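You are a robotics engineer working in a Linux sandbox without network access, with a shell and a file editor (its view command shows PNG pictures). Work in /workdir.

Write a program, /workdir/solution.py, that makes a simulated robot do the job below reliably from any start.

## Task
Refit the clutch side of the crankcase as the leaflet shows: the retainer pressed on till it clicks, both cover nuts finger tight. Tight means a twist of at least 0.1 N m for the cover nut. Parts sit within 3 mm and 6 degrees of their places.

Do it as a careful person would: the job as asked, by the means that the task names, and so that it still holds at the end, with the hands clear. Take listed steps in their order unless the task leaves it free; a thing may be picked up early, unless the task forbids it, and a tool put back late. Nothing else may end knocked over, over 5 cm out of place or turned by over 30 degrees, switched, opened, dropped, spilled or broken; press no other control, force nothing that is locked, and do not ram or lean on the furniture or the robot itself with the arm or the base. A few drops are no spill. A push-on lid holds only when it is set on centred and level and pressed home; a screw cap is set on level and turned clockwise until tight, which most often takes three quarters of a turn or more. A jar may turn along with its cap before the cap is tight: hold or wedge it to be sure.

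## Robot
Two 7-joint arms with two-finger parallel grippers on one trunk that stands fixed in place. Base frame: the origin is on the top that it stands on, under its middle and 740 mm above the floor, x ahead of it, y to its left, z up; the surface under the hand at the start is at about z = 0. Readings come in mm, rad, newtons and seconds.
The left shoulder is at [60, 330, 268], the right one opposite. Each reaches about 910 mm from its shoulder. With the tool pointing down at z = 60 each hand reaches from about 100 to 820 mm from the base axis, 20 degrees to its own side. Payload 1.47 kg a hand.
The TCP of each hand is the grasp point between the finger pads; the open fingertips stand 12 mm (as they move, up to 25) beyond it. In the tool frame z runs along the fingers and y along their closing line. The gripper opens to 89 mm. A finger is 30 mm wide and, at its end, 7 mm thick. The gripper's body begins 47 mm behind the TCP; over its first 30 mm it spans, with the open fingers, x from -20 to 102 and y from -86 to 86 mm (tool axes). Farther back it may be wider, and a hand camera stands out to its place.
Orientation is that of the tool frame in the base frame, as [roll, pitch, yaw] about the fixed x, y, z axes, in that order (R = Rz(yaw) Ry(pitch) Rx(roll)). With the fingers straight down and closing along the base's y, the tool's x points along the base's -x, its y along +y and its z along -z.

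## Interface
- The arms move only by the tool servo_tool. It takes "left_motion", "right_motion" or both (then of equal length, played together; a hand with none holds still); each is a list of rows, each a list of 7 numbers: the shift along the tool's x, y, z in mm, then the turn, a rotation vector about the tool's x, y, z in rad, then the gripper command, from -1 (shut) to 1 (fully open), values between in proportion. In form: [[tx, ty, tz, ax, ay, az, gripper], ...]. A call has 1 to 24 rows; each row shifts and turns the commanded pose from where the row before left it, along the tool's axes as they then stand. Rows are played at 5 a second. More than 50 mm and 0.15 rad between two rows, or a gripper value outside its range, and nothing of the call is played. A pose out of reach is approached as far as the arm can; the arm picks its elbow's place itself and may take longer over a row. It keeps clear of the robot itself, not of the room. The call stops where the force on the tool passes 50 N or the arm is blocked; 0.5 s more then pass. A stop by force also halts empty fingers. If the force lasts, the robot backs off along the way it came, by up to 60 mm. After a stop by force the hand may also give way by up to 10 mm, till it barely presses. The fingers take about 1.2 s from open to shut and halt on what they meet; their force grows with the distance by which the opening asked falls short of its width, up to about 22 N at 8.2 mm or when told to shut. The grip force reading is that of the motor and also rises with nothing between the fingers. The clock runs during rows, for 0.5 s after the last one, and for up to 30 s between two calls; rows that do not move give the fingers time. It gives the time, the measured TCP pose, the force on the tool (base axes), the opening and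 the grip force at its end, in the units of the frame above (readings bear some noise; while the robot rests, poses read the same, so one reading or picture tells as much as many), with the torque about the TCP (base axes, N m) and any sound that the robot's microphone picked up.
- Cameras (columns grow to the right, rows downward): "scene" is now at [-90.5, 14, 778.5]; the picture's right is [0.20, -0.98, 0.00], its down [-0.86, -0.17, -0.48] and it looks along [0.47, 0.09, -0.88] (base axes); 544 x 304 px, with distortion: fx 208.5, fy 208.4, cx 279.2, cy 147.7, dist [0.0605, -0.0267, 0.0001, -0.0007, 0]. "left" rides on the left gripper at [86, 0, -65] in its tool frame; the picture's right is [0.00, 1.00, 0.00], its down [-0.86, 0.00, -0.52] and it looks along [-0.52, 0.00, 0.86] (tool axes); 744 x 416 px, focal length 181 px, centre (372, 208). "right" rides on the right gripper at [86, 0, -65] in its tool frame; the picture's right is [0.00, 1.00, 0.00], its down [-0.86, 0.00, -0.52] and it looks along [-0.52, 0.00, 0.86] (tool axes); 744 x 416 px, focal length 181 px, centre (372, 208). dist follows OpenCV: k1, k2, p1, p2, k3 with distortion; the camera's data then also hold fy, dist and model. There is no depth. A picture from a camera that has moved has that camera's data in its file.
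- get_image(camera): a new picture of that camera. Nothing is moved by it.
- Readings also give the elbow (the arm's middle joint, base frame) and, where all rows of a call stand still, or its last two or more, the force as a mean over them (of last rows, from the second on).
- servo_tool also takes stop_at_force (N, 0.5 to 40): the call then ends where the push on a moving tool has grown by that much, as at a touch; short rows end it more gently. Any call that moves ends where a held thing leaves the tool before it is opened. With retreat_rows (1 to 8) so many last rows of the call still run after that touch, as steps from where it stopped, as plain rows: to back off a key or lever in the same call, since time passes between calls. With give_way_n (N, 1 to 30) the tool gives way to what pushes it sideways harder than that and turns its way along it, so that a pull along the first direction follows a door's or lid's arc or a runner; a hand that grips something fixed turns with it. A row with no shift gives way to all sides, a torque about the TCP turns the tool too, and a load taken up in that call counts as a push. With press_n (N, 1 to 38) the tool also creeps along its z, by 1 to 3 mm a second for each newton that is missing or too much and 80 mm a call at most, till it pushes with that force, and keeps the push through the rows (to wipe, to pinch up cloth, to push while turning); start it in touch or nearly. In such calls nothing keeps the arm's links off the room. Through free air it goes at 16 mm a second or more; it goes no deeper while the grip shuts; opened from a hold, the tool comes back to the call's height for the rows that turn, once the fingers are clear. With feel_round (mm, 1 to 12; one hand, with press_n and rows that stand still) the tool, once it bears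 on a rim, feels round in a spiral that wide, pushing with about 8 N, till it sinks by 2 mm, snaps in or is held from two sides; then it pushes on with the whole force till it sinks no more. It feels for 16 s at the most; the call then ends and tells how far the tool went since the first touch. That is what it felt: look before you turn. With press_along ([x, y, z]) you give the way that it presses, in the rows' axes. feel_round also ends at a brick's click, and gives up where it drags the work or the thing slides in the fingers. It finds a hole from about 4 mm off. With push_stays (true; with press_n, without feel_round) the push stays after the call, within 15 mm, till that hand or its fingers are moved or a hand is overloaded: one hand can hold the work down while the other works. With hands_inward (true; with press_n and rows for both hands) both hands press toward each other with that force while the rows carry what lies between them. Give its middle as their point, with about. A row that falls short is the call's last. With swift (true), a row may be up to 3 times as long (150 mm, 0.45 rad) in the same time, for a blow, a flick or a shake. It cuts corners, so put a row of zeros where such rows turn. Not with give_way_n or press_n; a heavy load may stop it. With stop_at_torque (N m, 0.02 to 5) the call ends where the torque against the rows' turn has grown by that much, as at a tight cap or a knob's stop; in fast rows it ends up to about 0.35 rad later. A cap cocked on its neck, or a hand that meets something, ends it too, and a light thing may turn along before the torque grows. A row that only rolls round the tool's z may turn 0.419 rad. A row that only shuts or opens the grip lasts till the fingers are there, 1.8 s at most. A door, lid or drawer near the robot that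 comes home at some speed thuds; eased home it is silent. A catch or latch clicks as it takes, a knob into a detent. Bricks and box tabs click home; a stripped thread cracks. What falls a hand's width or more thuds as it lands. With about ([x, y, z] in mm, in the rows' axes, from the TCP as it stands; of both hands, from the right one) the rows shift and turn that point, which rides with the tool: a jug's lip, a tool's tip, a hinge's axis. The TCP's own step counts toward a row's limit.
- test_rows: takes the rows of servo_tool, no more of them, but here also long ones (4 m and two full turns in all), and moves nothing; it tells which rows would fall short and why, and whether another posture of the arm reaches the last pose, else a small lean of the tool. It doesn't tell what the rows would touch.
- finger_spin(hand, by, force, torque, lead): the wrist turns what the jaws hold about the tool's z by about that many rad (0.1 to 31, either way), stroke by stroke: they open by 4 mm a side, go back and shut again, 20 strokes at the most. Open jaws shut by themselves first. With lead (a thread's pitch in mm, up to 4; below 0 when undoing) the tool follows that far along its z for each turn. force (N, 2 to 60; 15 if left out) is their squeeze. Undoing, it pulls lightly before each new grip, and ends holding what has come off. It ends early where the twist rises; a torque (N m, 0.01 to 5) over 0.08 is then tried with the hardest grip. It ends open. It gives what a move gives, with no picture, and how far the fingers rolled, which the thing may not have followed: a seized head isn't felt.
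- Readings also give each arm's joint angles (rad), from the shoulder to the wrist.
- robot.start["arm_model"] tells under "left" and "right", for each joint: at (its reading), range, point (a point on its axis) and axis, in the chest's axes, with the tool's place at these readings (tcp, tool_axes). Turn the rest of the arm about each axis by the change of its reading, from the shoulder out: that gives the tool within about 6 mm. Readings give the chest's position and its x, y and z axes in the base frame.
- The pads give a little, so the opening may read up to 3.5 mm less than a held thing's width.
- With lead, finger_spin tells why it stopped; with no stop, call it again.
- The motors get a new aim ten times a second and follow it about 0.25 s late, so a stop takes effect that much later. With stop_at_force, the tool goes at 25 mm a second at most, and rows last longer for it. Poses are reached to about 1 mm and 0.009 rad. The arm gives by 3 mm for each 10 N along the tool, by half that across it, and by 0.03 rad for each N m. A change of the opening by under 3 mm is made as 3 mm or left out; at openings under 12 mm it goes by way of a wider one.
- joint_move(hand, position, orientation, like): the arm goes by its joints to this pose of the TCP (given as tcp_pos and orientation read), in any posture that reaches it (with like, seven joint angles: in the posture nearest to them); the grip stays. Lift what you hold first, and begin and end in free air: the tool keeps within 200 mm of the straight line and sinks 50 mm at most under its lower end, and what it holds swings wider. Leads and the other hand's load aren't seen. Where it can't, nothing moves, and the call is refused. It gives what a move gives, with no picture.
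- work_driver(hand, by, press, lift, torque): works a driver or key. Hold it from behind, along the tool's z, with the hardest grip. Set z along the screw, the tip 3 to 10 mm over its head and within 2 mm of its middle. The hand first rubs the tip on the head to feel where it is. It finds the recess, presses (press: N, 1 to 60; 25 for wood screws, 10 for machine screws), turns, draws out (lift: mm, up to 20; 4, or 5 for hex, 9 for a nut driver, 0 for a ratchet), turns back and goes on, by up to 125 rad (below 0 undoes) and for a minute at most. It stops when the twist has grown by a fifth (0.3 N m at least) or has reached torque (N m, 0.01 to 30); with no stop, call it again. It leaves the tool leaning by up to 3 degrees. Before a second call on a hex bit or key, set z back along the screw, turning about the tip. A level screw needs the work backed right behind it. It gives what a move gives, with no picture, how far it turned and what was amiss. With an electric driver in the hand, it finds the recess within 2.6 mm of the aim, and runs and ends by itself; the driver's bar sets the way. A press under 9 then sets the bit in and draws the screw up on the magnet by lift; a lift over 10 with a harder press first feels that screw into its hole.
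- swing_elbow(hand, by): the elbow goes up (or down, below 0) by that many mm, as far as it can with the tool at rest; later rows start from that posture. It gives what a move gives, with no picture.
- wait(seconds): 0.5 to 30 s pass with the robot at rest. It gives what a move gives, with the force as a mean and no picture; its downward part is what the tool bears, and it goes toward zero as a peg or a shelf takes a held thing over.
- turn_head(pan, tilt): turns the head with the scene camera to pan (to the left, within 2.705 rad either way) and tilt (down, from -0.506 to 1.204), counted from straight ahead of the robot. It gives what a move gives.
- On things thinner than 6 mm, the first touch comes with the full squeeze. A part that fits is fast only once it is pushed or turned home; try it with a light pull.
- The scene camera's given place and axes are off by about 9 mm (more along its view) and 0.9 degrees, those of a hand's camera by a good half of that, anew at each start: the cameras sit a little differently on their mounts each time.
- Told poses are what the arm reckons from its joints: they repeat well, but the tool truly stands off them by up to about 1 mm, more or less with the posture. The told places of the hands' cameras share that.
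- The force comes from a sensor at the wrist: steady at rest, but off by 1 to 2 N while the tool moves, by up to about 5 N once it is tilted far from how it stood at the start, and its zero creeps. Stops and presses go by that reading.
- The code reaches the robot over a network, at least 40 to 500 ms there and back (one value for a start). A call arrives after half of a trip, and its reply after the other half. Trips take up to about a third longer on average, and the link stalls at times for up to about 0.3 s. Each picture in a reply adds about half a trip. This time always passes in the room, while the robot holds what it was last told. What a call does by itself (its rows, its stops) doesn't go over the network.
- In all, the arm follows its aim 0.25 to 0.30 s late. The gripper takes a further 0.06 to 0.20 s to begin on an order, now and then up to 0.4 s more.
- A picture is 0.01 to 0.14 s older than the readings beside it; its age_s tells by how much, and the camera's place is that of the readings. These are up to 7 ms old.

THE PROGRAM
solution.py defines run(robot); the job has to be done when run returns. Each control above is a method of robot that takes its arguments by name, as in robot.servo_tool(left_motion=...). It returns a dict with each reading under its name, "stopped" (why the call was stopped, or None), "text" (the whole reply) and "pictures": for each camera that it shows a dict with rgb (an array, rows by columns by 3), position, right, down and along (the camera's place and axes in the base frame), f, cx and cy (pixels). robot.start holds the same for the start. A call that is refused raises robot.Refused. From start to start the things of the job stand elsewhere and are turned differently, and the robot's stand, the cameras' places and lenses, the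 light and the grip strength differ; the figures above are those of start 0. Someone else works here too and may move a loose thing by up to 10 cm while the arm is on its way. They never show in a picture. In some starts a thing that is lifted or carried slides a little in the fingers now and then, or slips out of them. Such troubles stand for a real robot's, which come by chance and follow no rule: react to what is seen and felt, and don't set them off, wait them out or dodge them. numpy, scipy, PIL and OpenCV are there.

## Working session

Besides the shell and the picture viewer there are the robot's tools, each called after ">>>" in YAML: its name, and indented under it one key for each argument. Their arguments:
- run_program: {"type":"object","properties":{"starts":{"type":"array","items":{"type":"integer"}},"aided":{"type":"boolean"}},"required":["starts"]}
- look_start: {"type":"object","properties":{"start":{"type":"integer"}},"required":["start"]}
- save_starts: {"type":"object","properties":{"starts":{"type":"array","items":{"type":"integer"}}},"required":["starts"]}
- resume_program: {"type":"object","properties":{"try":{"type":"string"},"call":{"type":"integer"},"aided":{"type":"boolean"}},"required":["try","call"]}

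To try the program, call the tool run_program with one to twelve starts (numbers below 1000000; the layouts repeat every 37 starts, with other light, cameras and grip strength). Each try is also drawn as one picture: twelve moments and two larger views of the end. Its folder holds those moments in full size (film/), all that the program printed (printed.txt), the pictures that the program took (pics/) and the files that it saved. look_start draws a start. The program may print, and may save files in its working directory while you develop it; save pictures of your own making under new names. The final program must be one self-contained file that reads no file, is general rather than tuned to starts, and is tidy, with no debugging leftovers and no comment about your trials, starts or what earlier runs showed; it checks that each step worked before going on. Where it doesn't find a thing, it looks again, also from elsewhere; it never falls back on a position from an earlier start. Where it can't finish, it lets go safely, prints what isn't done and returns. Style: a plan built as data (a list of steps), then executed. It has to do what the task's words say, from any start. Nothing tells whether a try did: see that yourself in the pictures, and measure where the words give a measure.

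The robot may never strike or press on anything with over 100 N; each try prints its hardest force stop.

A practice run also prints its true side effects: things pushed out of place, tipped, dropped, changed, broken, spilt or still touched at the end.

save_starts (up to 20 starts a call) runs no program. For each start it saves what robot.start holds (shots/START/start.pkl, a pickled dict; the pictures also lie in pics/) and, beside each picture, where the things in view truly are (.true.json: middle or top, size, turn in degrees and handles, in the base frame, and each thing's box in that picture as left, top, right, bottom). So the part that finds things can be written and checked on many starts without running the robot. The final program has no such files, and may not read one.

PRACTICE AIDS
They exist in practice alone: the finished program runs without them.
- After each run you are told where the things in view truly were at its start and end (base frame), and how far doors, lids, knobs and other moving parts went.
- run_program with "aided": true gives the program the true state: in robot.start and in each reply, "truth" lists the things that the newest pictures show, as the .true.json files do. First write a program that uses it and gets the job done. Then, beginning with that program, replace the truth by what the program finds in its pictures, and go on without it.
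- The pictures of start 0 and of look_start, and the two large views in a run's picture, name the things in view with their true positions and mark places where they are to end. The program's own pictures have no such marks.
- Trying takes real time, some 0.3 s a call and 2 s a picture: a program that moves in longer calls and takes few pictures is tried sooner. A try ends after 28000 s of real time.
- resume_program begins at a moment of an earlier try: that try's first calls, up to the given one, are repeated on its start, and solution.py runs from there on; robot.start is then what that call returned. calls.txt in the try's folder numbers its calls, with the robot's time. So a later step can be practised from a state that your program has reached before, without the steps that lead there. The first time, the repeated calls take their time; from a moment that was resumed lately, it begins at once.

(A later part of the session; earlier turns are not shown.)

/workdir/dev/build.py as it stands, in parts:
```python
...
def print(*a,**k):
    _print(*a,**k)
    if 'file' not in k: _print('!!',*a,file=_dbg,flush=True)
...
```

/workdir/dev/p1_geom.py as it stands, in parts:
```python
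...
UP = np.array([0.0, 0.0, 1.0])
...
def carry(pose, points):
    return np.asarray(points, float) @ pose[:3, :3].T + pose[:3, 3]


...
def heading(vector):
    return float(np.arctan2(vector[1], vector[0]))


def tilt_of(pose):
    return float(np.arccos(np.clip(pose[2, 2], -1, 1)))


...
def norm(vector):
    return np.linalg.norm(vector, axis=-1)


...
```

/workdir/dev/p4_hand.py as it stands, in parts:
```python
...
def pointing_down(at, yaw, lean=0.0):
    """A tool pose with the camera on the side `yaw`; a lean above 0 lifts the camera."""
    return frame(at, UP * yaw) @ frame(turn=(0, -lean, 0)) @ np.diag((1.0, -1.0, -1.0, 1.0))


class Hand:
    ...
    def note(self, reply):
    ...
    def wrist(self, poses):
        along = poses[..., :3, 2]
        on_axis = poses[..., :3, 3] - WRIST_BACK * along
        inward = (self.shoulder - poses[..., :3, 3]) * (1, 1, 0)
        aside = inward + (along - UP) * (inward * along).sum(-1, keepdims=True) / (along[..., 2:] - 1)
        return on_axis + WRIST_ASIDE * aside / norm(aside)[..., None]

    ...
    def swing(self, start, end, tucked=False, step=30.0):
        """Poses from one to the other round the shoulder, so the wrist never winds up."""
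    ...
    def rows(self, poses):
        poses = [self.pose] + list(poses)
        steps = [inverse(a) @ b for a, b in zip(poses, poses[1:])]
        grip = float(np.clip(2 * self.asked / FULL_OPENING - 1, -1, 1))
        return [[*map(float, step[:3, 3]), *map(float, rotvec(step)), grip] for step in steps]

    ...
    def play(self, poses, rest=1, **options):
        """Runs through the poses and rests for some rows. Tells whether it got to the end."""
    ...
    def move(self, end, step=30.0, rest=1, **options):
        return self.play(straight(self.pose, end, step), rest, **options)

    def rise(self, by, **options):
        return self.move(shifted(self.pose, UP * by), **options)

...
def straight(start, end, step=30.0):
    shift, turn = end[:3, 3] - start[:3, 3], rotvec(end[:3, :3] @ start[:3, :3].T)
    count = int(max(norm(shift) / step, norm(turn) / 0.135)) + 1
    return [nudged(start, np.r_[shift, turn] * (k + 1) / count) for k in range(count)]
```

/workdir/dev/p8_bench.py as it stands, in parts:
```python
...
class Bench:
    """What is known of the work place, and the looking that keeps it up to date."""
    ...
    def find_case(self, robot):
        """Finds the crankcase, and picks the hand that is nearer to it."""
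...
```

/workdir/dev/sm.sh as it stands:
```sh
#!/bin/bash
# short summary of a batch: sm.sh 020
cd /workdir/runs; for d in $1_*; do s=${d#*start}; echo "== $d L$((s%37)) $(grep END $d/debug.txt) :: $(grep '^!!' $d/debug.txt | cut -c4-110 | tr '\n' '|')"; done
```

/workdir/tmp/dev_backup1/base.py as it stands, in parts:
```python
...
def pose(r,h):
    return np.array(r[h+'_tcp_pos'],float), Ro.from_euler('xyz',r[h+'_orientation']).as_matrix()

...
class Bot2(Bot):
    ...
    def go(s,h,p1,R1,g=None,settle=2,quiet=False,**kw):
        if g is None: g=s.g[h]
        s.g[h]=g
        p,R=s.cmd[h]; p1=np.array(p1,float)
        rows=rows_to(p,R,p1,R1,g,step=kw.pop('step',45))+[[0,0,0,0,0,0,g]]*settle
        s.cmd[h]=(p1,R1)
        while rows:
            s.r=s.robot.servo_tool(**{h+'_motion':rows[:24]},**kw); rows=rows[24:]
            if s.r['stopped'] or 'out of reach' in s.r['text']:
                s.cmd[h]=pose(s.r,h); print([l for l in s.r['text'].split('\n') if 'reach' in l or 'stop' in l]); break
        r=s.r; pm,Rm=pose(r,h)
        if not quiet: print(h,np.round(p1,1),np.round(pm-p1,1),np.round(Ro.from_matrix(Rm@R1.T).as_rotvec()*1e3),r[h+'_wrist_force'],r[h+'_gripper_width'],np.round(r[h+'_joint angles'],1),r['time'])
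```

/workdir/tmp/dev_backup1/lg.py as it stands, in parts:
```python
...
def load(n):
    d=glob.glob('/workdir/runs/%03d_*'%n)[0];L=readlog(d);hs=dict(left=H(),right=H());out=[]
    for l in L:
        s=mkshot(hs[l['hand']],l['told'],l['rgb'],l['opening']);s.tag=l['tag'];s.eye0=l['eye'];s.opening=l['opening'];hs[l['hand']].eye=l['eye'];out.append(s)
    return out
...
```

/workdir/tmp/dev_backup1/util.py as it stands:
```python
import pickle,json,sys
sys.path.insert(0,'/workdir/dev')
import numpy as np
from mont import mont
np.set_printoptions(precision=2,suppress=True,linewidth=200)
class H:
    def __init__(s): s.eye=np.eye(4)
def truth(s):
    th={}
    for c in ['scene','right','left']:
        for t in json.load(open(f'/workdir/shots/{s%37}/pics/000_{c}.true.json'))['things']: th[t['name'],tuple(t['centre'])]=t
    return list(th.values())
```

>>> run_program:
  starts: [38,40,42,44,47,59,63,71]

```text
start 38: the program ran to its end; ended at 361 s after 504 calls; force stops 0; side effects: none; picture: runs/020_start38/film.png
truly, at the start (base frame, mm): needle bearing middle [505.0, 578.0, 7.0], turned -114.0 degrees; clutch drum middle [803.0, 588.0, 20.0], turned -121.0 degrees; rim sprocket middle [634.0, 763.0, 4.0], turned -99.0 degrees; steel side plate middle [284.0, 412.0, 23.0], turned -107.0 degrees; sprocket cover middle [424.0, 43.0, 18.0], turned 97.0 degrees; push-on retainer middle [704.0, 396.0, 5.0], turned -130.0 degrees; cover nut middle [392.0, 492.0, 6.0], turned 162.0 degrees; cover nut middle [527.0, 245.0, 6.0], turned -179.0 degrees; narrow parts board middle [271.0, 370.0, 11.0], turned -107.0 degrees
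truly, at the end (base frame, mm): clutch drum middle [535.0, 461.0, 68.0], turned -76.0 degrees; rim sprocket middle [634.0, 763.0, 4.0], turned -99.0 degrees; steel side plate middle [284.0, 412.0, 23.0], turned -107.0 degrees; sprocket cover middle [424.0, 43.0, 18.0], turned 97.0 degrees
rim sprocket on the splines: the rim sprocket is nowhere to be seen
rim sprocket on the splines: the rim sprocket is nowhere to be seen
Not done: rim sprocket on the splines; retainer pressed on; side plate on the studs; cover on the studs; first cover nut tight; second cover nut tight

start 40: the program ran to its end; ended at 250 s after 138 calls; force stops 0; side effects: none; picture: runs/020_start40/film.png
truly, at the start (base frame, mm): needle bearing middle [165.0, 739.0, 7.0], turned -3.0 degrees; clutch drum middle [334.0, 736.0, 18.0], turned -49.0 degrees; rim sprocket middle [426.0, 467.0, 4.0], turned 19.0 degrees; steel side plate middle [228.0, 133.0, 23.0], turned -84.0 degrees; sprocket cover middle [482.0, 48.0, 18.0], turned -104.0 degrees; push-on retainer middle [392.0, 581.0, 5.0], turned 155.0 degrees; cover nut middle [442.0, 235.0, 6.0], turned -23.0 degrees; clutch leaflet middle [578.0, 479.0, 133.0], turned -91.0 degrees; square parts board middle [244.0, 639.0, 8.0], turned -86.0 degrees; narrow parts board middle [233.0, 89.0, 11.0], turned -84.0 degrees
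truly, at the end (base frame, mm): needle bearing middle [165.0, 739.0, 7.0], turned -3.0 degrees; clutch drum middle [334.0, 736.0, 18.0], turned -49.0 degrees; rim sprocket middle [426.0, 467.0, 4.0], turned 19.0 degrees; steel side plate middle [228.0, 133.0, 23.0], turned -84.0 degrees; sprocket cover middle [482.0, 48.0, 18.0], turned -104.0 degrees; push-on retainer middle [350.0, 515.0, 5.0], turned 134.0 degrees; cover nut middle [17.0, 141.0, 6.0], turned 157.0 degrees; square parts board middle [244.0, 639.0, 8.0], turned -86.0 degrees
needle bearing on the shaft: no grip on it is in reach
needle bearing on the shaft: no grip on it is in reach
needle bearing on the shaft: no grip on it is in reach
needle bearing on the shaft: no grip on it is in reach
needle bearing on the shaft: no grip on it is in reach
needle bearing on the shaft: no grip on it is in reach
needle bearing on the shaft: no grip on it is in reach
needle bearing on the shaft: no grip on it is in reach
Not done: needle bearing on the shaft; clutch drum on the bearing; rim sprocket on the splines; retainer pressed on; side plate on the studs; cover on the studs; first cover nut tight; second cover nut tight

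start 42: the program ran to its end; ended at 820 s after 301 calls; force stops 0; side effects: none; picture: runs/020_start42/film.png
truly, at the start (base frame, mm): clutch drum middle [564.0, 314.0, 13.0], turned -78.0 degrees; rim sprocket middle [682.0, 579.0, 14.0], turned 53.0 degrees; steel side plate middle [244.0, 218.0, 23.0], turned -123.0 degrees; sprocket cover middle [318.0, 86.0, 18.0], turned -137.0 degrees; push-on retainer middle [759.0, 414.0, 5.0], turned -138.0 degrees; cover nut middle [459.0, 232.0, 6.0], turned 30.0 degrees; cover nut middle [318.0, 355.0, 9.0], turned 61.0 degrees; clutch leaflet middle [585.0, 51.0, 133.0], turned -140.0 degrees; narrow parts board middle [220.0, 181.0, 11.0], turned -123.0 degrees
truly, at the end (base frame, mm): sprocket cover middle [441.0, 364.0, 89.0], turned -135.0 degrees; cover nut middle [416.0, 341.0, 101.0], turned 14.0 degrees; cover nut middle [387.0, 313.0, 101.0], turned 131.0 degrees; narrow parts board middle [220.0, 181.0, 11.0], turned -123.0 degrees; clutch leaflet middle [585.0, 51.0, 133.0], turned -140.0 degrees; square parts board middle [618.0, 542.0, 8.0], turned -136.0 degrees
second cover nut tight: it slipped out of the fingers
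All is fitted and checked.

start 44: the program ran to its end; ended at 682 s after 368 calls; force stops 0; side effects: none; picture: runs/020_start44/film.png
truly, at the start (base frame, mm): needle bearing middle [415.0, 251.0, 15.0], turned 136.0 degrees; clutch drum middle [645.0, 594.0, 21.0], turned 141.0 degrees; rim sprocket middle [494.0, 246.0, 4.0], turned 112.0 degrees; steel side plate middle [227.0, 191.0, 23.0], turned -147.0 degrees; sprocket cover middle [325.0, 7.0, 18.0], turned 16.0 degrees; push-on retainer middle [461.0, 585.0, 15.0], turned -84.0 degrees; cover nut middle [439.0, 171.0, 6.0], turned -116.0 degrees; cover nut middle [278.0, 362.0, 6.0], turned 11.0 degrees; clutch leaflet middle [701.0, 130.0, 133.0], turned -136.0 degrees; square parts board middle [541.0, 622.0, 8.0], turned -134.0 degrees; narrow parts board middle [190.0, 167.0, 11.0], turned -147.0 degrees
truly, at the end (base frame, mm): needle bearing middle [465.0, 391.0, 74.0], turned -170.0 degrees; clutch drum middle [465.0, 391.0, 68.0], turned 167.0 degrees; rim sprocket middle [480.0, 351.0, 65.0], turned 114.0 degrees; steel side plate middle [227.0, 191.0, 23.0], turned -147.0 degrees; sprocket cover middle [325.0, 7.0, 18.0], turned 16.0 degrees; push-on retainer middle [461.0, 585.0, 15.0], turned -84.0 degrees; cover nut middle [439.0, 171.0, 6.0], turned -116.0 degrees; square parts board middle [541.0, 622.0, 8.0], turned -134.0 degrees; clutch leaflet middle [701.0, 130.0, 133.0], turned -136.0 degrees; narrow parts board middle [190.0, 167.0, 11.0], turned -147.0 degrees
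truly, parts that move: brown kit box right front ear turns from 90 (shut) to 0 (open) degrees: -0 at the start, -0 to -0 on the way, -0 at the end
rim sprocket on the splines: it slipped out of the fingers
rim sprocket on the splines: the rim sprocket is nowhere to be seen
rim sprocket on the splines: the rim sprocket is nowhere to be seen
Not done: rim sprocket on the splines; retainer pressed on; side plate on the studs; cover on the studs; first cover nut tight; second cover nut tight

start 47: the program ran to its end; ended at 1051 s after 521 calls; force stops 0; side effects: none; picture: runs/020_start47/film.png
truly, at the start (base frame, mm): needle bearing middle [372.0, 495.0, 7.0], turned -97.0 degrees; clutch drum middle [500.0, 622.0, 13.0], turned -76.0 degrees; rim sprocket middle [738.0, 455.0, 4.0], turned 91.0 degrees; steel side plate middle [181.0, 109.0, 23.0], turned -138.0 degrees; sprocket cover middle [206.0, -63.0, 18.0], turned 33.0 degrees; push-on retainer middle [472.0, 201.0, 5.0], turned -44.0 degrees; cover nut middle [213.0, 306.0, 6.0], turned -79.0 degrees; clutch leaflet middle [624.0, 87.0, 133.0], turned -144.0 degrees; narrow parts board middle [148.0, 79.0, 11.0], turned -138.0 degrees; square parts board middle [554.0, 457.0, 8.0], turned -135.0 degrees
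truly, at the end (base frame, mm): sprocket cover middle [370.0, 293.0, 89.0], turned -135.0 degrees; cover nut middle [-165.0, 51.0, 6.0], turned -90.0 degrees; narrow parts board middle [148.0, 79.0, 11.0], turned -138.0 degrees
second cover nut tight: the seat is out of reach with this grip
second cover nut tight: the seat is out of reach with this grip
second cover nut tight: the seat is out of reach with this grip
second cover nut tight: the seat is out of reach with this grip
second cover nut tight: the seat is out of reach with this grip
second cover nut tight: the seat is out of reach with this grip
second cover nut tight: the seat is out of reach with this grip
second cover nut tight: the seat is out of reach with this grip
Not done: second cover nut tight

start 59: the program ran to its end; ended at 1151 s after 449 calls; force stops 0; side effects: none; picture: runs/020_start59/film.png
truly, at the start (base frame, mm): needle bearing middle [565.0, 301.0, 7.0], turned -4.0 degrees; clutch drum middle [507.0, 563.0, 17.0], turned 148.0 degrees; rim sprocket middle [695.0, 489.0, 14.0], turned 9.0 degrees; steel side plate middle [316.0, 435.0, 23.0], turned -107.0 degrees; sprocket cover middle [402.0, 136.0, 18.0], turned -64.0 degrees; push-on retainer middle [616.0, 396.0, 5.0], turned 18.0 degrees; cover nut middle [227.0, 327.0, 8.0], turned -110.0 degrees; cover nut middle [254.0, 201.0, 6.0], turned 96.0 degrees; narrow parts board middle [303.0, 393.0, 11.0], turned -107.0 degrees
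truly, at the end (base frame, mm): steel side plate middle [472.0, 397.0, 71.0], turned -135.0 degrees; sprocket cover middle [511.0, 435.0, 89.0], turned -135.0 degrees; cover nut middle [458.0, 383.0, 101.0], turned -156.0 degrees; cover nut middle [486.0, 412.0, 101.0], turned 146.0 degrees; narrow parts board middle [303.0, 393.0, 11.0], turned -107.0 degrees; clutch leaflet middle [793.0, 245.0, 133.0], turned -130.0 degrees; square parts board middle [765.0, 543.0, 8.0], turned -145.0 degrees
rim sprocket on the splines: it does not go on
All is fitted and checked.

start 63: the program ran to its end; ended at 694 s after 399 calls; force stops 0; side effects: none; picture: runs/020_start63/film.png
truly, at the start (base frame, mm): needle bearing middle [438.0, -555.0, 7.0], turned -43.0 degrees; clutch drum middle [795.0, -756.0, 13.0], turned 66.0 degrees; rim sprocket middle [567.0, -707.0, 4.0], turned -41.0 degrees; steel side plate middle [473.0, -146.0, 23.0], turned 168.0 degrees; sprocket cover middle [239.0, -256.0, 18.0], turned 134.0 degrees; push-on retainer middle [754.0, -614.0, 15.0], turned -121.0 degrees; cover nut middle [385.0, -449.0, 6.0], turned -124.0 degrees; cover nut middle [209.0, -346.0, 6.0], turned -91.0 degrees; clutch leaflet middle [279.0, -649.0, 133.0], turned 131.0 degrees; narrow parts board middle [430.0, -137.0, 11.0], turned 168.0 degrees
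truly, at the end (base frame, mm): needle bearing middle [532.0, -465.0, 74.0], turned -24.0 degrees; clutch drum middle [532.0, -465.0, 68.0], turned 75.0 degrees; rim sprocket middle [533.0, -465.0, 73.0], turned -44.0 degrees; steel side plate middle [466.0, -182.0, 12.0], turned 173.0 degrees; sprocket cover middle [239.0, -256.0, 18.0], turned 134.0 degrees; push-on retainer middle [532.0, -465.0, 86.0], turned -142.0 degrees; cover nut middle [385.0, -449.0, 6.0], turned -124.0 degrees; narrow parts board middle [430.0, -137.0, 11.0], turned 168.0 degrees; clutch leaflet middle [279.0, -649.0, 133.0], turned 131.0 degrees; square parts board middle [671.0, -622.0, 8.0], turned 136.0 degrees
side plate on the studs: the fingers missed it
side plate on the studs: the side plate is nowhere to be seen
side plate on the studs: the side plate is nowhere to be seen
Not done: side plate on the studs; cover on the studs; first cover nut tight; second cover nut tight

start 71: the program ran to its end; ended at 480 s after 286 calls; force stops 0; side effects: none; picture: runs/020_start71/film.png
truly, at the start (base frame, mm): needle bearing middle [259.0, 421.0, 7.0], turned 144.0 degrees; clutch drum middle [308.0, 501.0, 19.0], turned 44.0 degrees; rim sprocket middle [389.0, 570.0, 4.0], turned -109.0 degrees; steel side plate middle [149.0, 40.0, 23.0], turned -82.0 degrees; sprocket cover middle [457.0, -63.0, 18.0], turned 111.0 degrees; push-on retainer middle [179.0, 290.0, 11.0], turned 106.0 degrees; cover nut middle [208.0, 157.0, 14.0], turned 23.0 degrees; square parts board middle [218.0, 552.0, 8.0], turned -107.0 degrees; clutch leaflet middle [576.0, 379.0, 133.0], turned -75.0 degrees
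truly, at the end (base frame, mm): needle bearing middle [374.0, 445.0, 7.0], turned 115.0 degrees; clutch drum middle [308.0, 501.0, 19.0], turned 44.0 degrees; rim sprocket middle [389.0, 570.0, 4.0], turned -109.0 degrees; steel side plate middle [149.0, 40.0, 23.0], turned -82.0 degrees; sprocket cover middle [457.0, -63.0, 18.0], turned 111.0 degrees; push-on retainer middle [179.0, 290.0, 11.0], turned 106.0 degrees; cover nut middle [208.0, 157.0, 14.0], turned 23.0 degrees; cover nut middle [62.0, 226.0, 6.0], turned 160.0 degrees; clutch leaflet middle [576.0, 379.0, 133.0], turned -75.0 degrees; square parts board middle [218.0, 552.0, 8.0], turned -107.0 degrees
needle bearing on the shaft: it could not be gripped squarely
needle bearing on the shaft: it slipped out of the fingers
needle bearing on the shaft: no grip on it is in reach
needle bearing on the shaft: no grip on it is in reach
needle bearing on the shaft: no grip on it is in reach
needle bearing on the shaft: no grip on it is in reach
needle bearing on the shaft: no grip on it is in reach
needle bearing on the shaft: no grip on it is in reach
Not done: needle bearing on the shaft; clutch drum on the bearing; rim sprocket on the splines; retainer pressed on; side plate on the studs; cover on the studs; first cover nut tight; second cover nut tight
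```

```bash
cd /workdir; dev/sm.sh 020
```

```text
== 020_start38 L1 END 361 mem 337 cpu 84 :: rim sprocket on the splines: the rim sprocket is nowhere to be seen|rim sprocket on the splines: the rim sprocket is nowhere to be seen|Not done: rim sprocket on the splines; retainer pressed on; side plate on the studs; cover on the studs; fi|
== 020_start40 L3 END 250 mem 317 cpu 72 :: needle bearing on the shaft: no grip on it is in reach|needle bearing on the shaft: no grip on it is in reach|needle bearing on the shaft: no grip on it is in reach|needle bearing on the shaft: no grip on it is in reach|needle bearing on the shaft: no grip on it is in reach|needle bearing on the shaft: no grip on it is in reach|needle bearing on the shaft: no grip on it is in reach|needle bearing on the shaft: no grip on it is in reach|Not done: needle bearing on the shaft; clutch drum on the bearing; rim sprocket on the splines; retainer pr|
== 020_start42 L5 END 820 mem 312 cpu 84 :: second cover nut tight: it slipped out of the fingers|All is fitted and checked.|
== 020_start44 L7 END 682 mem 360 cpu 127 :: rim sprocket on the splines: it slipped out of the fingers|rim sprocket on the splines: the rim sprocket is nowhere to be seen|rim sprocket on the splines: the rim sprocket is nowhere to be seen|Not done: rim sprocket on the splines; retainer pressed on; side plate on the studs; cover on the studs; fi|
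== 020_start47 L10 END 1051 mem 368 cpu 140 :: second cover nut tight: the seat is out of reach with this grip|second cover nut tight: the seat is out of reach with this grip|second cover nut tight: the seat is out of reach with this grip|second cover nut tight: the seat is out of reach with this grip|second cover nut tight: the seat is out of reach with this grip|second cover nut tight: the seat is out of reach with this grip|second cover nut tight: the seat is out of reach with this grip|second cover nut tight: the seat is out of reach with this grip|Not done: second cover nut tight|
== 020_start59 L22 END 1151 mem 347 cpu 131 :: rim sprocket on the splines: it does not go on|All is fitted and checked.|
== 020_start63 L26 END 694 mem 362 cpu 127 :: side plate on the studs: the fingers missed it|side plate on the studs: the side plate is nowhere to be seen|side plate on the studs: the side plate is nowhere to be seen|Not done: side plate on the studs; cover on the studs; first cover nut tight; second cover nut tight|
== 020_start71 L34 END 480 mem 310 cpu 91 :: needle bearing on the shaft: it could not be gripped squarely|needle bearing on the shaft: it slipped out of the fingers|needle bearing on the shaft: no grip on it is in reach|needle bearing on the shaft: no grip on it is in reach|needle bearing on the shaft: no grip on it is in reach|needle bearing on the shaft: no grip on it is in reach|needle bearing on the shaft: no grip on it is in reach|needle bearing on the shaft: no grip on it is in reach|Not done: needle bearing on the shaft; clutch drum on the bearing; rim sprocket on the splines; retainer pr|
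```

```bash
cd /workdir/runs; grep -v '^seen' 020_start38/debug.txt | cut -c1-170 | sed -n 1,60p; grep seen 020_start38/debug.txt | grep sproc
```

```text
cal [np.float64(0.7289296082587581), np.float64(0.7178924271084752), np.float64(0.7050803605788207)]
STEP needle bearing on the shaft 52
  inspect needle bearing 0.62 0.62 [ -60.7 -104.4   -1.1] tilt 0.0 yaw 150.1
  inspect needle bearing 0.68 0.53 [ -60.9 -104.5   -0.1] tilt 0.0 yaw 149.6
  grip cost 0.73 lean 0.00 tool [ -60.9 -104.5   27.3] tilt 180.0 yaw -150.4 held [ 0.    0.   27.39] open 29.3 direct True
  again [-0.2   0.48  0.  ] 0.59
  shut 15.6 [ 0.46 -0.03  0.94] [ 0.  -0.1  0.1]
  again [ 0.46 -0.46  0.  ] 0.54
  held [-0.48  0.02 28.22]
  hover slid [-0.17 -0.09  0.  ] [0. 0. 0.] 0.43 case [ 0.03 -0.04  0.  ] 0.68 open 15.6
  lowered [-0.2 -0.1 66.6] tilt 0.2 yaw 89.8 True
  check [-0.9 -0.3 66.3] tilt 0.0 yaw -0.1 0.36 proud -0.8 12.8
STEP clutch drum on the bearing 133
  inspect clutch drum 0.65 0.69 [-279.5   95.9    8.5] tilt 15.3 yaw 137.0
  inspect clutch drum 0.59 0.51 [-279.5   95.9    7.7] tilt 15.4 yaw 136.7
  grip cost 6.85 lean 0.75 tool [-277.5   99.9   32.3] tilt 149.6 yaw 108.5 held [-14.77  -0.    20.15] open 74.0 direct False
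  again [-0.14  0.13  0.27] 0.69
  shut 59.2 [0.   0.05 0.41] [0.1 0.2 0.2]
  again [-0.05 -0.19 -0.16] 0.54
  held [-15.46   0.05  20.65]
  set down [  -4.9 -176.2    0.8] tilt 0.5 yaw -142.7 stopped in row 12 (left hand): the force on the tool changed by as much as was asked; the commanded pose now lies on
  inspect clutch drum 0.74 0.74 [  -4.7 -177.3   -0.3] tilt 0.0 yaw 156.2
  inspect clutch drum 0.8 0.76 [  -4.7 -177.3   -0.3] tilt 0.0 yaw 156.4
  grip cost 0.65 lean 0.00 tool [  -4.7 -177.3   22.7] tilt 180.0 yaw 171.4 held [ 0.    0.   23.02] open 74.0 direct True
  again [-0.49 -0.23  0.  ] 0.6
  shut 58.0 [ 0.03  0.31 -0.69] [-0.1  0.1 -0.2]
  again [0.43 0.01 0.  ] 0.27
  held [-0.19  0.04 21.8 ]
  hover slid [-0.07 -0.02  0.  ] [ 0.   -0.    0.17] 0.32 case [-0.47  0.02  0.  ] 0.62 open 58.0
  lowered [ 0.1 -0.1 68.8] tilt 0.2 yaw 120.1 True
  press 8 {'feel_round': 3} [ 0.6 -0.7 54.8] tilt 0.5 yaw 119.8 stopped in row 4 (left hand): it sank and bears again, or is held from two sides; the commanded pose is no
  lowered [ 0.7 -0.9 54.8] tilt 0.4 yaw 119.8 False
  check [ 0.9 -0.7 55. ] tilt 0.0 yaw -0.5 0.59 proud -0.1 31.6
STEP rim sprocket on the splines 228
  inspect rim sprocket 0.6 0.6 [-282.1 -144.7    0. ] tilt 0.0 yaw 156.5
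  inspect rim sprocket 0.62 0.62 [-282.1 -144.7   -0.1] tilt 0.0 yaw 156.6
  inspect rim sprocket 0.09 0.13 [150.9 -49.6  23.2] tilt 41.2 yaw 175.7
  inspect rim sprocket 0.12 0.16 [146.4  54.5  33.9] tilt 34.3 yaw -166.0
  inspect rim sprocket 0.09 0.09 [ 636.4 -153.5    6. ] tilt 0.0 yaw -153.4
!! rim sprocket on the splines: the rim sprocket is nowhere to be seen
STEP rim sprocket on the splines 334
!! rim sprocket on the splines: the rim sprocket is nowhere to be seen
END 361 mem 337 cpu 84
!! Not done: rim sprocket on the splines; retainer pressed on; side plate on the studs; cover on the studs; first cover nut tight; second cover nut tight
seen rim sprocket on the splines [-283.  -144.1    0.3] tilt 0.0 yaw 157.0
!! rim sprocket on the splines: the rim sprocket is nowhere to be seen
!! rim sprocket on the splines: the rim sprocket is nowhere to be seen
```

```bash
cd /workdir/runs; grep -v '^seen' 020_start40/debug.txt | cut -c1-170 | sed -n 2,9p; echo; grep -v '^seen' 020_start71/debug.txt | cut -c1-170 | sed -n 2,62p
```

```text
STEP needle bearing on the shaft 58
  inspect needle bearing 0.39 0.43 [-340.3  -86.4    6.9] tilt 91.5 yaw 89.8
  inspect needle bearing 0.43 0.38 [-340.5  -87.7    7.4] tilt 89.7 yaw 87.1
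!! needle bearing on the shaft: no grip on it is in reach
STEP needle bearing on the shaft 104
  inspect needle bearing 0.43 0.48 [-339.4  -86.8    5.2] tilt 83.3 yaw 87.3
  inspect needle bearing 0.32 0.27 [-339.8  -86.8    5.9] tilt 86.5 yaw 88.2
  inspect needle bearing 0.52 0.54 [-175.6  140.2   -2.6] tilt 0.0 yaw 87.7

STEP needle bearing on the shaft 66
  inspect needle bearing 0.61 0.61 [-116.1    6.6   -0.1] tilt 0.0 yaw 111.6
  inspect needle bearing 0.62 0.56 [-116.2    6.6   -0. ] tilt 0.0 yaw 105.3
  grip cost 7.50 lean -0.15 tool [-119.1    8.3   29.1] tilt 171.4 yaw 150.3 held [ 1.05 -0.   29.31] open 22.3 direct False
  again [-0.03  0.12  0.  ] 0.5
  shut 16.0 [-0.08 -0.19  0.01] [ 0.1 -0.3  0.3]
  again [-0.64 -0.53  0.  ] 0.5
  held [ 0.21 -0.18 29.52]
  set down [-116.3  131.2    0.3] tilt 0.4 yaw 104.8 stopped in row 12 (left hand): the force on the tool changed by as much as was asked; the commanded pose now lies on 
  inspect needle bearing 0.67 0.67 [-116.6  131.5   -0.4] tilt 0.0 yaw 101.8
  inspect needle bearing 0.71 0.68 [-116.5  131.3   -0.6] tilt 0.0 yaw 102.9
  grip cost 4.74 lean 0.00 tool [-116.5  131.3   26.8] tilt 180.0 yaw 57.9 held [ 0.    0.   27.39] open 29.3 direct False
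  again [-0.09  0.13  0.  ] 0.55
  shut 16.0 [-0.08 -0.1   0.23] [ 0.1 -0.4  0.3]
  again [-0.37  0.27  0.  ] 0.58
  held [-0.6   0.14 27.88]
  set down [-144.5  132.8   -0.7] tilt 0.4 yaw -165.5 stopped in row 13 (left hand): the force on the tool changed by as much as was asked; the commanded pose now lies on
  inspect needle bearing 0.69 0.69 [-145.8  132.9    1.2] tilt 0.0 yaw 89.9
  inspect needle bearing 0.74 0.72 [-145.5  132.8    0.1] tilt 0.0 yaw 87.3
  grip cost 4.76 lean 0.00 tool [-145.5  132.8   27.5] tilt 180.0 yaw 162.3 held [ 0.    0.   27.39] open 29.3 direct False
  again [-0.2  -0.03  0.  ] 0.58
  shut 15.0 [ 0.45 -0.77 -0.28] [ 0.  -0.2  0.6]
  again [0.05 0.32 0.  ] 0.45
  held [ 1.07 -0.12 27.01]
  set down [-144.2  132.7    0.2] tilt 0.1 yaw 74.8 stopped in row 12 (left hand): the force on the tool changed by as much as was asked; the commanded pose now lies on t
  inspect needle bearing 0.58 0.58 [-144.9  133.    -0.2] tilt 0.0 yaw 90.3
  inspect needle bearing 0.67 0.68 [-144.7  132.8   -0.4] tilt 0.0 yaw 104.4
  grip cost 4.77 lean 0.00 tool [-144.7  132.8   27. ] tilt 180.0 yaw 164.4 held [ 0.    0.   27.39] open 29.3 direct False
  again [ 0.28 -0.59  0.  ] 0.53
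  shut 16.0 [-0.57 -0.04 -0.79] [-0.2 -0.4  0.5]
  again [-0.28 -0.43  0.  ] 0.54
  held [-0.27  0.1  26.27]
  set down [-144.   132.    -0.6] tilt 0.5 yaw 89.6 stopped in row 12 (left hand): the force on the tool changed by as much as was asked; the commanded pose now lies on t
  inspect needle bearing 0.69 0.69 [-144.8  132.3   -1.5] tilt 0.0 yaw 68.5
  inspect needle bearing 0.75 0.72 [-145.   132.4   -0.2] tilt 0.0 yaw 84.7
  grip cost 4.75 lean 0.00 tool [-145.   132.4   27.2] tilt 180.0 yaw 159.7 held [ 0.    0.   27.39] open 29.3 direct False
  again [0.13 0.3  0.  ] 0.55
  shut 16.0 [0.19 0.33 0.66] [-0.3 -0.5  0.5]
  again [-0.06 -0.81  0.  ] 0.48
  held [-1.17  0.   28.3 ]
  set down [-143.5  132.8   -0.1] tilt 0.1 yaw 74.7 stopped in row 12 (left hand): the force on the tool changed by as much as was asked; the commanded pose now lies on t
  inspect needle bearing 0.69 0.69 [-143.8  132.7    0.4] tilt 0.0 yaw 97.6
  inspect needle bearing 0.72 0.69 [-143.7  132.7   -0.2] tilt 0.0 yaw 94.5
  grip cost 4.79 lean 0.00 tool [-143.7  132.7   27.2] tilt 180.0 yaw 169.5 held [ 0.    0.   27.39] open 29.3 direct False
  again [ 0.11 -0.05  0.  ] 0.56
  shut 15.0 [-0.01  0.47  0.56] [-0.1 -0.5  0.6]
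  again [ 0.05 -0.36  0.  ] 0.45
  held [-0.56 -0.06 27.79]
  set down [-143.9  132.1   -0.4] tilt 0.1 yaw 74.9 stopped in row 13 (left hand): the force on the tool changed by as much as was asked; the commanded pose now lies on t
!! needle bearing on the shaft: it could not be gripped squarely
STEP needle bearing on the shaft 293
  inspect needle bearing 0.69 0.69 [-145.   132.5    1. ] tilt 0.0 yaw 88.5
  inspect needle bearing 0.73 0.7 [-144.7  132.4   -0.1] tilt 0.0 yaw 84.7
  grip cost 4.75 lean 0.00 tool [-144.7  132.4   27.3] tilt 180.0 yaw 159.7 held [ 0.    0.   27.39] open 29.3 direct False
  again [ 0.03 -0.43  0.  ] 0.54
  shut 15.6 [-0.15 -0.02  0.19] [-0.2 -0.9  0.5]
  again [-0.22 -0.03  0.  ] 0.5
  held [-0.19  0.12 27.61]
  set down [-144.   132.5    0. ] tilt 0.3 yaw 74.5 stopped in row 13 (left hand): the force on the tool changed by as much as was asked; the commanded pose now lies on t
  inspect needle bearing 0.65 0.65 [-144.1  132.5    0.4] tilt 0.0 yaw 95.6
  inspect needle bearing 0.72 0.71 [-144.   132.5   -0.1] tilt 0.0 yaw 91.1
```

```bash
cd /workdir/runs; sed -n '/STEP rim/,$p' 020_start44/debug.txt | cut -c1-170 | head -32; echo; sed -n '/STEP second/,$p' 020_start47/debug.txt | cut -c1-170 | head -24; echo;  sed -n '/STEP side/,$p' 020_start63/debug.txt | cut -c1-170 | head -24; echo; sed -n '/STEP rim/,/STEP ret/p' 020_start59/debug.txt | cut -c1-200 | head -44
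```

```text
STEP rim sprocket on the splines 232
  inspect rim sprocket 0.57 0.57 [ 81.  122.8  -0.2] tilt 0.0 yaw -173.6
  inspect rim sprocket 0.67 0.67 [ 81.  122.7   0.1] tilt 0.0 yaw -173.3
  grip cost 0.91 lean 0.00 tool [ 81.  122.7  26.2] tilt 180.0 yaw 126.7 held [ 0.    0.   26.12] open 49.5 direct True
  again [-0.04  0.48  0.  ] 0.64
  shut 36.0 [0.06 0.31 0.68] [0.  0.3 0.5]
  again [0.47 0.15 0.  ] 0.54
  held [ 0.16 -0.3  26.65]
!! rim sprocket on the splines: it slipped out of the fingers
STEP rim sprocket on the splines 262
  inspect rim sprocket 0.07 0.07 [ 2.9  0.  81.8] tilt 0.0 yaw -175.8
  inspect rim sprocket 0.13 0.13 [151.1  58.4  30.7] tilt 0.0 yaw -157.8
  inspect rim sprocket 0.07 0.07 [445.8 173.    2.8] tilt 0.0 yaw 146.3
  inspect rim sprocket 0.01 0.01 [ 76.4 127.5  11.7] tilt 0.0 yaw -174.3
  inspect rim sprocket 0.13 0.13 [149.1 -50.6  19.7] tilt 0.0 yaw 139.7
  inspect rim sprocket 0.11 0.15 [133.   56.9  20.7] tilt 12.5 yaw 146.2
  inspect rim sprocket 0.22 0.26 [587.6  -9.   23.8] tilt 37.4 yaw 136.2
  inspect rim sprocket 0.2 0.16 [579.4 -13.1  12.6] tilt 0.0 yaw 152.3
  inspect rim sprocket 0.1 0.14 [ 409.9 -269.2   14.1] tilt 21.4 yaw 141.3
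  inspect rim sprocket 0.06 0.1 [-73.9   5.8  27.2] tilt 37.1 yaw 143.3
  inspect rim sprocket 0.1 0.1 [135.8 -49.2  16.8] tilt 0.0 yaw -143.3
  inspect rim sprocket 0.1 0.1 [ 393.3 -293.9   16. ] tilt 0.0 yaw 136.8
  inspect rim sprocket 0.07 0.07 [ 633.6 -126.    -1.7] tilt 0.0 yaw 135.1
  inspect rim sprocket 0.09 0.09 [160.4  27.3   6.2] tilt 0.0 yaw -140.7
!! rim sprocket on the splines: the rim sprocket is nowhere to be seen
STEP rim sprocket on the splines 470
  inspect rim sprocket 0.11 0.11 [135.8 -49.6  16.6] tilt 0.0 yaw -139.0
  inspect rim sprocket 0.09 0.09 [ 393.7 -294.2   16.4] tilt 0.0 yaw 135.8
  inspect rim sprocket 0.11 0.11 [591.4  -1.8   3.3] tilt 0.0 yaw 147.8
  inspect rim sprocket 0.12 0.16 [141.7  60.9  35. ] tilt 40.0 yaw 168.2
  inspect rim sprocket 0.08 0.12 [-75.1  -4.   23.4] tilt 30.2 yaw 129.7
  inspect rim sprocket 0.1 0.14 [ 411.7 -272.7   26.2] tilt 20.2 yaw -175.3

STEP second cover nut tight 636
  inspect cover nut 0.0 0.0 [641.9 212.    6. ] tilt 0.0 yaw 165.1
  inspect cover nut 0.02 0.02 [ 136.2 -119.5   12.3] tilt 0.0 yaw 136.1
  inspect cover nut 0.06 0.06 [264.4   7.8  21.4] tilt 0.0 yaw 177.9
  inspect cover nut 0.21 0.25 [634.2 203.3  16.7] tilt 25.2 yaw 173.3
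  inspect cover nut 0.05 0.09 [335.9   0.5  21.5] tilt 82.2 yaw 100.5
  inspect cover nut 0.68 0.68 [ 450.8 -204.1    3.6] tilt 0.1 yaw 158.4
  inspect cover nut 0.56 0.43 [ 450.1 -204.2    0.1] tilt 0.0 yaw 158.1
  grip cost 2.41 lean 0.00 tool [ 455.  -203.5   28.1] tilt 180.0 yaw 8.1 held [-5.   -0.   27.96] open 27.0 direct True
  again [ 0.29 -0.12  0.  ] 0.6
  shut 13.1 [ 0.21  0.28 -0.1 ] [0.  0.2 0.2]
  again [0.59 0.3  0.  ] 0.38
  held [-5.58  0.   28.33]
!! second cover nut tight: the seat is out of reach with this grip
  set down [ 584.3 -203.8   -0.2] tilt 0.2 yaw 165.5 stopped in row 12 (left hand): the force on the tool changed by as much as was asked; the commanded pose now lies on 
STEP second cover nut tight 786
  inspect cover nut 0.65 0.65 [ 585.4 -204.1    2.9] tilt 0.0 yaw 162.1
  inspect cover nut 0.67 0.59 [ 584.6 -204.2   -0.4] tilt 0.0 yaw 166.0
  grip cost 0.59 lean 0.00 tool [ 584.6 -204.2   27.6] tilt 180.0 yaw 16.0 held [ 0.    0.   27.96] open 27.0 direct True
  again [ 0.48 -0.05  0.  ] 0.6
  shut 13.1 [-0.38 -0.37  0.38] [0.  0.3 0.1]
  again [0.12 0.17 0.  ] 0.44
  held [-1.15 -0.11 28.35]
!! second cover nut tight: the seat is out of reach with this grip

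STEP side plate on the studs 361
  inspect side plate 0.85 0.85 [ 268.  -182.    22.1] tilt 0.6 yaw 33.1
  inspect side plate 0.82 0.81 [ 268.2 -182.    21.7] tilt 1.7 yaw 33.0
  grip cost 0.25 lean 0.00 tool [ 268.7 -182.4   43.4] tilt 178.3 yaw -147.0 held [ 0.    0.   21.79] open 64.5 direct True
  again [0.43 0.47 0.  ] 0.82
  shut 0.0 [1.8  1.7  5.93] [-0.1 -0.6  0.3]
!! side plate on the studs: the fingers missed it
STEP side plate on the studs 390
  inspect side plate 0.11 0.15 [ 280.1 -184.4   28.5] tilt 2.3 yaw -142.4
  inspect side plate 0.4 0.4 [ 246.2 -151.     8.7] tilt 0.3 yaw 38.0
  inspect side plate 0.26 0.16 [ 246.1 -151.     9.5] tilt 1.1 yaw 37.7
  inspect side plate 0.56 0.56 [-36.9 233.2   9.5] tilt 0.0 yaw -8.7
  inspect side plate 0.24 0.21 [-43.1 241.    3.4] tilt 0.1 yaw -8.8
  inspect side plate 0.12 0.16 [ 268.  -194.1   23.9] tilt 4.9 yaw -143.0
  inspect side plate 0.01 0.01 [-366.8   13.9   12.1] tilt 0.0 yaw 7.1
  inspect side plate 0.33 0.37 [ 245.4 -150.5    6.6] tilt 0.7 yaw 38.3
  inspect side plate 0.37 0.49 [ 245.4 -150.2   13.2] tilt 1.0 yaw 37.9
  inspect side plate 0.0 0.0 [-137.2  328.5    0. ] tilt 0.0 yaw -134.5
  inspect side plate 0.12 0.12 [-71.4  26.5  14.2] tilt 0.2 yaw -95.2
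  inspect side plate 0.4 0.44 [ 246.4 -150.9    8.6] tilt 0.6 yaw 38.2
  inspect side plate 0.31 0.18 [ 246.3 -150.9    9. ] tilt 0.3 yaw 38.2
  inspect side plate 0.1 0.16 [151.7  28.4   3.8] tilt 0.0 yaw -90.1
  inspect side plate -1.8 0.0 [104.8  -9.    7.9] tilt 0.0 yaw 100.1
  inspect side plate 0.0 0.0 [-135.7  325.6    0. ] tilt 0.0 yaw -134.5

STEP rim sprocket on the splines 236
  inspect rim sprocket 0.5 0.54 [-135.8   91.7   10.5] tilt 34.3 yaw 143.9
  inspect rim sprocket 0.53 0.52 [-135.7   91.9   10.6] tilt 34.1 yaw 143.4
  grip cost 4.62 lean -0.60 tool [-133.4   91.4   36. ] tilt 179.7 yaw 169.3 held [ 2.54 -0.   25.33] open 49.5 direct False
  again [-0.07  0.19 -0.42] 0.56
  shut 35.2 [ 0.07 -0.    0.89] [-0.4 -0.1  1.4]
  again [ 0.   -0.14  0.43] 0.29
  held [ 2.33 -0.11 25.33]
  set down [  24.3 -148.1    6.8] tilt 1.5 yaw 144.1 stopped in row 10 (left hand): the force on the tool changed by as much as was asked; the commanded pose now lies on the row's line, as far along a
  inspect rim sprocket 0.64 0.64 [  24.9 -148.     0. ] tilt 0.0 yaw -154.4
  inspect rim sprocket 0.67 0.61 [  25.  -148.1   -0.4] tilt 0.0 yaw 145.8
  grip cost 0.90 lean 0.00 tool [  25.  -148.1   25.8] tilt 180.0 yaw 175.8 held [ 0.    0.   26.12] open 49.5 direct True
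  again [-0.46  0.69  0.  ] 0.61
  shut 36.1 [-0.17  0.5  -0.44] [-0.6  0.6  1. ]
  again [-0.32  0.39  0.  ] 0.45
  held [-0.47 -0.55 25.59]
  hover slid [-0.16 -0.05  0.  ] [-0.   -0.    0.46] 0.64 case [-0.18  0.49  0.  ] 0.67 open 36.1
  lowered [-0.7  0.1 80.2] tilt 0.1 yaw 118.6 True
  press 8 {'feel_round': 3} [ 0.1  0.5 75. ] tilt 0.9 yaw 118.3 stopped in row 4 (left hand): it sank and bears again, or is held from two sides; the commanded pose is now the measured one ['the left 
  lowered [-0.2  0.4 75. ] tilt 0.9 yaw 118.3 True
  press 10 {'feel_round': 4} [-0.4 -0.9 74.5] tilt 1.8 yaw 117.5 None ['the left tool went since the first touch: [-1.5, 0.9, -0.2]']
  lowered [-0.7 -0.8 74.6] tilt 1.9 yaw 117.5 True
  press 12 {'feel_round': 5} [-2.1  0.9 74.3] tilt 1.1 yaw 117.9 stopped in row 4 (left hand): it sank and bears again, or is held from two sides; the commanded pose is now the measured one ['the left
  lowered [-2.1  0.8 74.3] tilt 1.1 yaw 117.9 True
!! rim sprocket on the splines: it does not go on
  set down [  23.  -175.9    5.1] tilt 0.3 yaw 135.9 stopped in row 11 (left hand): the force on the tool changed by as much as was asked; the commanded pose now lies on the row's line, as far along a
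STEP rim sprocket on the splines 360
  inspect rim sprocket 0.63 0.63 [  24.2 -175.6    0.3] tilt 0.0 yaw 146.5
  inspect rim sprocket 0.67 0.59 [  24.2 -175.6    0. ] tilt 0.1 yaw 146.4
  check [-0.2  0.  55. ] tilt 0.0 yaw -0.7 0.59 proud -0.0 32.3
  inspect rim sprocket 0.61 0.61 [  23.6 -175.3    0.1] tilt 0.0 yaw 146.0
  inspect rim sprocket 0.69 0.65 [  23.6 -175.4    0.5] tilt 0.0 yaw 146.3
  grip cost 0.90 lean 0.00 tool [  23.6 -175.4   26.6] tilt 180.0 yaw 176.3 held [ 0.    0.   26.12] open 49.5 direct True
  again [-0.39  0.48  0.  ] 0.59
  shut 36.1 [-0.26  0.11  0.51] [-0.1  0.4  0.7]
  again [-0.24  0.53  0.  ] 0.42
  held [ 0.36 -0.55 26.68]
  hover slid [-0.11 -0.    0.  ] [0.   0.   0.28] 0.63 case [-0.27  0.45  0.  ] 0.66 open 36.1
  lowered [-0.5 -0.5 69.6] tilt 0.2 yaw 119.3 False
  check [-0.2 -0.5 69. ] tilt 0.0 yaw -1.3 0.57 proud -0.6 28.8
STEP retainer pressed on 430
```

```bash
cd /workdir/dev; python - <<'E'
import pickle,numpy as np
np.set_printoptions(precision=2,suppress=True,linewidth=200)
st=pickle.load(open('../shots/34/start.pkl','rb'))
m=st['arm_model']['left']
for k,v in m.items(): print(k,np.array(v).round(2).tolist())
print([k for k in st])
E
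cat t_elbow.py; grep -n "def \|^class" base.py util.py ex.py | head -40
```

```text
at [-0.72, -0.51, 0.19, 2.09, 0.09, 1.55, 2.59]
range [[-3.05, 3.05], [-2.02, 2.06], [-3.05, 3.05], [-0.05, 3.16], [-3.05, 3.05], [-1.66, 3.11], [-3.05, 3.05]]
point [[60.0, 330.0, 0.0], [60.0, 330.0, 0.0], [-47.6, 235.2, 255.6], [-7.2, 257.4, 280.8], [288.9, 432.5, 351.3], [288.9, 432.5, 351.3], [353.7, 472.7, 254.5]]
axis [[0.0, 0.0, -1.0], [-0.66, 0.75, 0.0], [0.37, 0.32, -0.87], [-0.52, 0.85, 0.09], [-0.85, -0.53, 0.02], [-0.53, 0.85, -0.0], [-0.0, -0.0, 1.0]]
import sys;sys.path.insert(0,'/workdir/dev')
import pickle,numpy as np
from p1_geom import *
np.set_printoptions(precision=2,suppress=True,linewidth=200)
def stream(p):
    f=open(p,'rb');L=[]
    while True:
        try: L.append(pickle.load(f))
        except Exception: return L
if __name__=='__main__':
  d=sys.argv[1];m=pickle.load(open(d+'/meta.pkl','rb'))
  A=stream(d+'/arm.stream');name=A[-1]['hand'];sh=np.array([60,330 if name=='left' else -330,268])
  for a in A[int(sys.argv[2]):int(sys.argv[3])]:
    if a['hand']!=name: continue
    o=a['pose'][:3,3]-sh
    print(a['tag'][-8:].ljust(8),'r%4d b%5.2f z%4d'%(norm(o[:2]),heading(o),a['pose'][2,3]),'turn%5.2f'%wrap(heading(a['pose'][:,0])-heading(o)),'tilt%5.2f'%(np.pi-tilt_of(a['pose'])),np.array(a['q']),'elb',(a['elbow']-sh).round(),'wall%5d'%-carry(inverse(m['wall']),a['elbow'])[1],'STOP' if a['stopped'] else '')
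base.py:4:def pose(r,h):
base.py:7:def rows_to(p,R,p1,R1,g,step=45,astep=0.14):
base.py:16:def down(yaw,tilt=0):
base.py:20:class Bot:
base.py:21:    def __init__(s,robot):
base.py:23:    def go(s,h,p1,R1,g=None,**kw):
base.py:33:    def shot(s,h,tag=''):
base.py:39:class Kin:
base.py:40:    def __init__(s,start,h):
base.py:46:    def fk(s,q):
base.py:53:    def ik(s,p,R,q0,bias=None,n=80):
base.py:65:def campose(c):
base.py:67:def tool_from_pic(c):
base.py:70:class Bot2(Bot):
base.py:71:    def __init__(s,robot):
base.py:73:    def jm(s,h,p,R):
base.py:79:    def go(s,h,p1,R1,g=None,settle=2,quiet=False,**kw):
util.py:6:class H:
util.py:7:    def __init__(s): s.eye=np.eye(4)
util.py:8:def truth(s):
ex.py:5:def look(h,tag=''):
ex.py:7:def say(h,tag=''):
ex.py:10:def hop(h,end,z=170):
ex.py:14:def cam_at(h,target,yaw,back,z,lean=0):
ex.py:17:def setup(robot):
ex.py:27:def show(T): return '%s rv %s'%(T[:3,3],np.degrees(rotvec(T)))
ex.py:29:def tpose(t):
ex.py:33:def pick(h,name,P,yaw,width,tipz,gap=14,off=(0,0,0),hoverz=35):
ex.py:35:    def G(P,dz=0): return pointing_down(carry(P,off)+UP*(tipz+tip_reach(width)+dz),yaw)
ex.py:48:def align(h,name,held,case,goal,n=2):
ex.py:57:def tell(robot,name):
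ex.py:59:def sink(L,held,c,depth,force=4):Traceback (most recent call last):
  File "<stdin>", line 5, in <module>
numpy._core._exceptions._UFuncOutputCastingError: Cannot cast ufunc 'multiply' output from dtype('float64') to dtype('bool') with casting rule 'same_kind'
```

```bash
cd /workdir/dev; cat > t_arm.py <<'E'
import pickle,sys,glob,numpy as np
from p1_geom import *
np.set_printoptions(precision=2,suppress=True,linewidth=200)
def stream(f):
    f=open(f,'rb');L=[]
    while True:
        try: L.append(pickle.load(f))
        except Exception: return L
if __name__=='__main__':
  for d in ('013_start34','015_start3','016_start20'):
    print(d)
    for l in stream('../runs/%s/arm.stream'%d):
        if l['hand']!='left': continue
        p=l['pose'][:3,3];r=norm(p[:2]-(60,330))
        if r<260: print(l['tag'][:8],'r %.0f z %.0f'%(r,p[2]),'tilt %.2f'%(np.pi-tilt_of(l['pose'])),np.array(l['q']),l['elbow']-(60,330,0))
E
python t_arm.py | awk '!s[$3 $5]++' | head -40
```

```text
013_start34Traceback (most recent call last):
  File "/workdir/dev/t_arm.py", line 12, in <module>
    for l in stream('../runs/%s/arm.stream'%d):
             ~~~~~~^^^^^^^^^^^^^^^^^^^^^^^^^^^
  File "/workdir/dev/t_arm.py", line 5, in stream
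    f=open(f,'rb');L=[]
FileNotFoundError: [Errno 2] No such file or directory: '../runs/013_start34/arm.stream'
```

```bash
cd /workdir/dev; cp ../solution.py ../tmp/sol_020.py; cat > ../solution.py <<'E'
import sys; sys.path.insert(0,'/workdir/dev')
import builtins; builtins.log=lambda *a:None
from p10_job import *
np.set_printoptions(precision=2,suppress=True,linewidth=200)
def run(robot):
    b=Bench(robot);b.find_case(robot);h=b.hand;case=b.case
    out=open('debug.txt','w')
    def st(t):
        o=h.pose[:3,3]-h.shoulder
        print(t,'r %.0f z %.0f'%(norm(o[:2]),h.pose[2,3]),'span %.0f'%norm(h.wrist(h.pose)-h.shoulder),np.array(h.reply[h.name+'_joint angles']),'elbow',(h.elbow-h.shoulder).round(),'t',h.reply['time'],h.reply['stopped'],file=out,flush=True)
    p=carry(case,(0,0,0));az=heading(p-h.shoulder)
    h.play(h.swing(h.pose,pointing_down(p+UP*330,az)));st('high')
    for turn in (0,1.5,-1.5):
        h.move(pointing_down(p+UP*200,az+turn));st('200')
        for z in (110,95,77):
            t=robot.test_rows(left_motion=h.rows(straight(h.pose,pointing_down(p+UP*z,az+turn))))
            print(turn,z,t['text'][:400].replace('\n',' / '),file=out,flush=True)
    # really go down beside the case, at the same radius
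    for da in (1.0,):
        q=h.shoulder*(1,1,0)+norm((p-h.shoulder)[:2])*np.array([np.cos(az+da),np.sin(az+da),0])
        h.play(h.swing(h.pose,pointing_down(q+UP*200,az+da)));st('aside')
        for z in (150,130,110,95,77,60):
            ok=h.move(pointing_down(q+UP*z,az+da));st('down %d %s'%(z,ok))
        print(h.reply['text'][:600],file=out)
        h.note(robot.swing_elbow(hand='left',by=150));st('swung')
        h.rise(120);st('up')
E
```

```text
(no output)
```

>>> run_program:
  starts: [71]

```text
start 71: the program ran to its end; ended at 40 s after 24 calls; force stops 0; side effects: none; picture: runs/021_start71/film.png
truly, at the start (base frame, mm): needle bearing middle [259.0, 421.0, 7.0], turned 144.0 degrees; clutch drum middle [308.0, 501.0, 19.0], turned 44.0 degrees; rim sprocket middle [389.0, 570.0, 4.0], turned -109.0 degrees; steel side plate middle [149.0, 40.0, 23.0], turned -82.0 degrees; sprocket cover middle [457.0, -63.0, 18.0], turned 111.0 degrees; push-on retainer middle [179.0, 290.0, 11.0], turned 106.0 degrees; cover nut middle [208.0, 157.0, 14.0], turned 23.0 degrees; square parts board middle [218.0, 552.0, 8.0], turned -107.0 degrees; clutch leaflet middle [576.0, 379.0, 133.0], turned -75.0 degrees
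truly, at the end (base frame, mm): needle bearing middle [259.0, 421.0, 7.0], turned 144.0 degrees; clutch drum middle [308.0, 501.0, 19.0], turned 44.0 degrees; rim sprocket middle [389.0, 570.0, 4.0], turned -109.0 degrees; steel side plate middle [149.0, 40.0, 23.0], turned -82.0 degrees; sprocket cover middle [457.0, -63.0, 18.0], turned 111.0 degrees; push-on retainer middle [179.0, 290.0, 11.0], turned 106.0 degrees; cover nut middle [208.0, 157.0, 14.0], turned 23.0 degrees; cover nut middle [62.0, 226.0, 6.0], turned 160.0 degrees; square parts board middle [218.0, 552.0, 8.0], turned -107.0 degrees; clutch leaflet middle [576.0, 379.0, 133.0], turned -75.0 degrees
```

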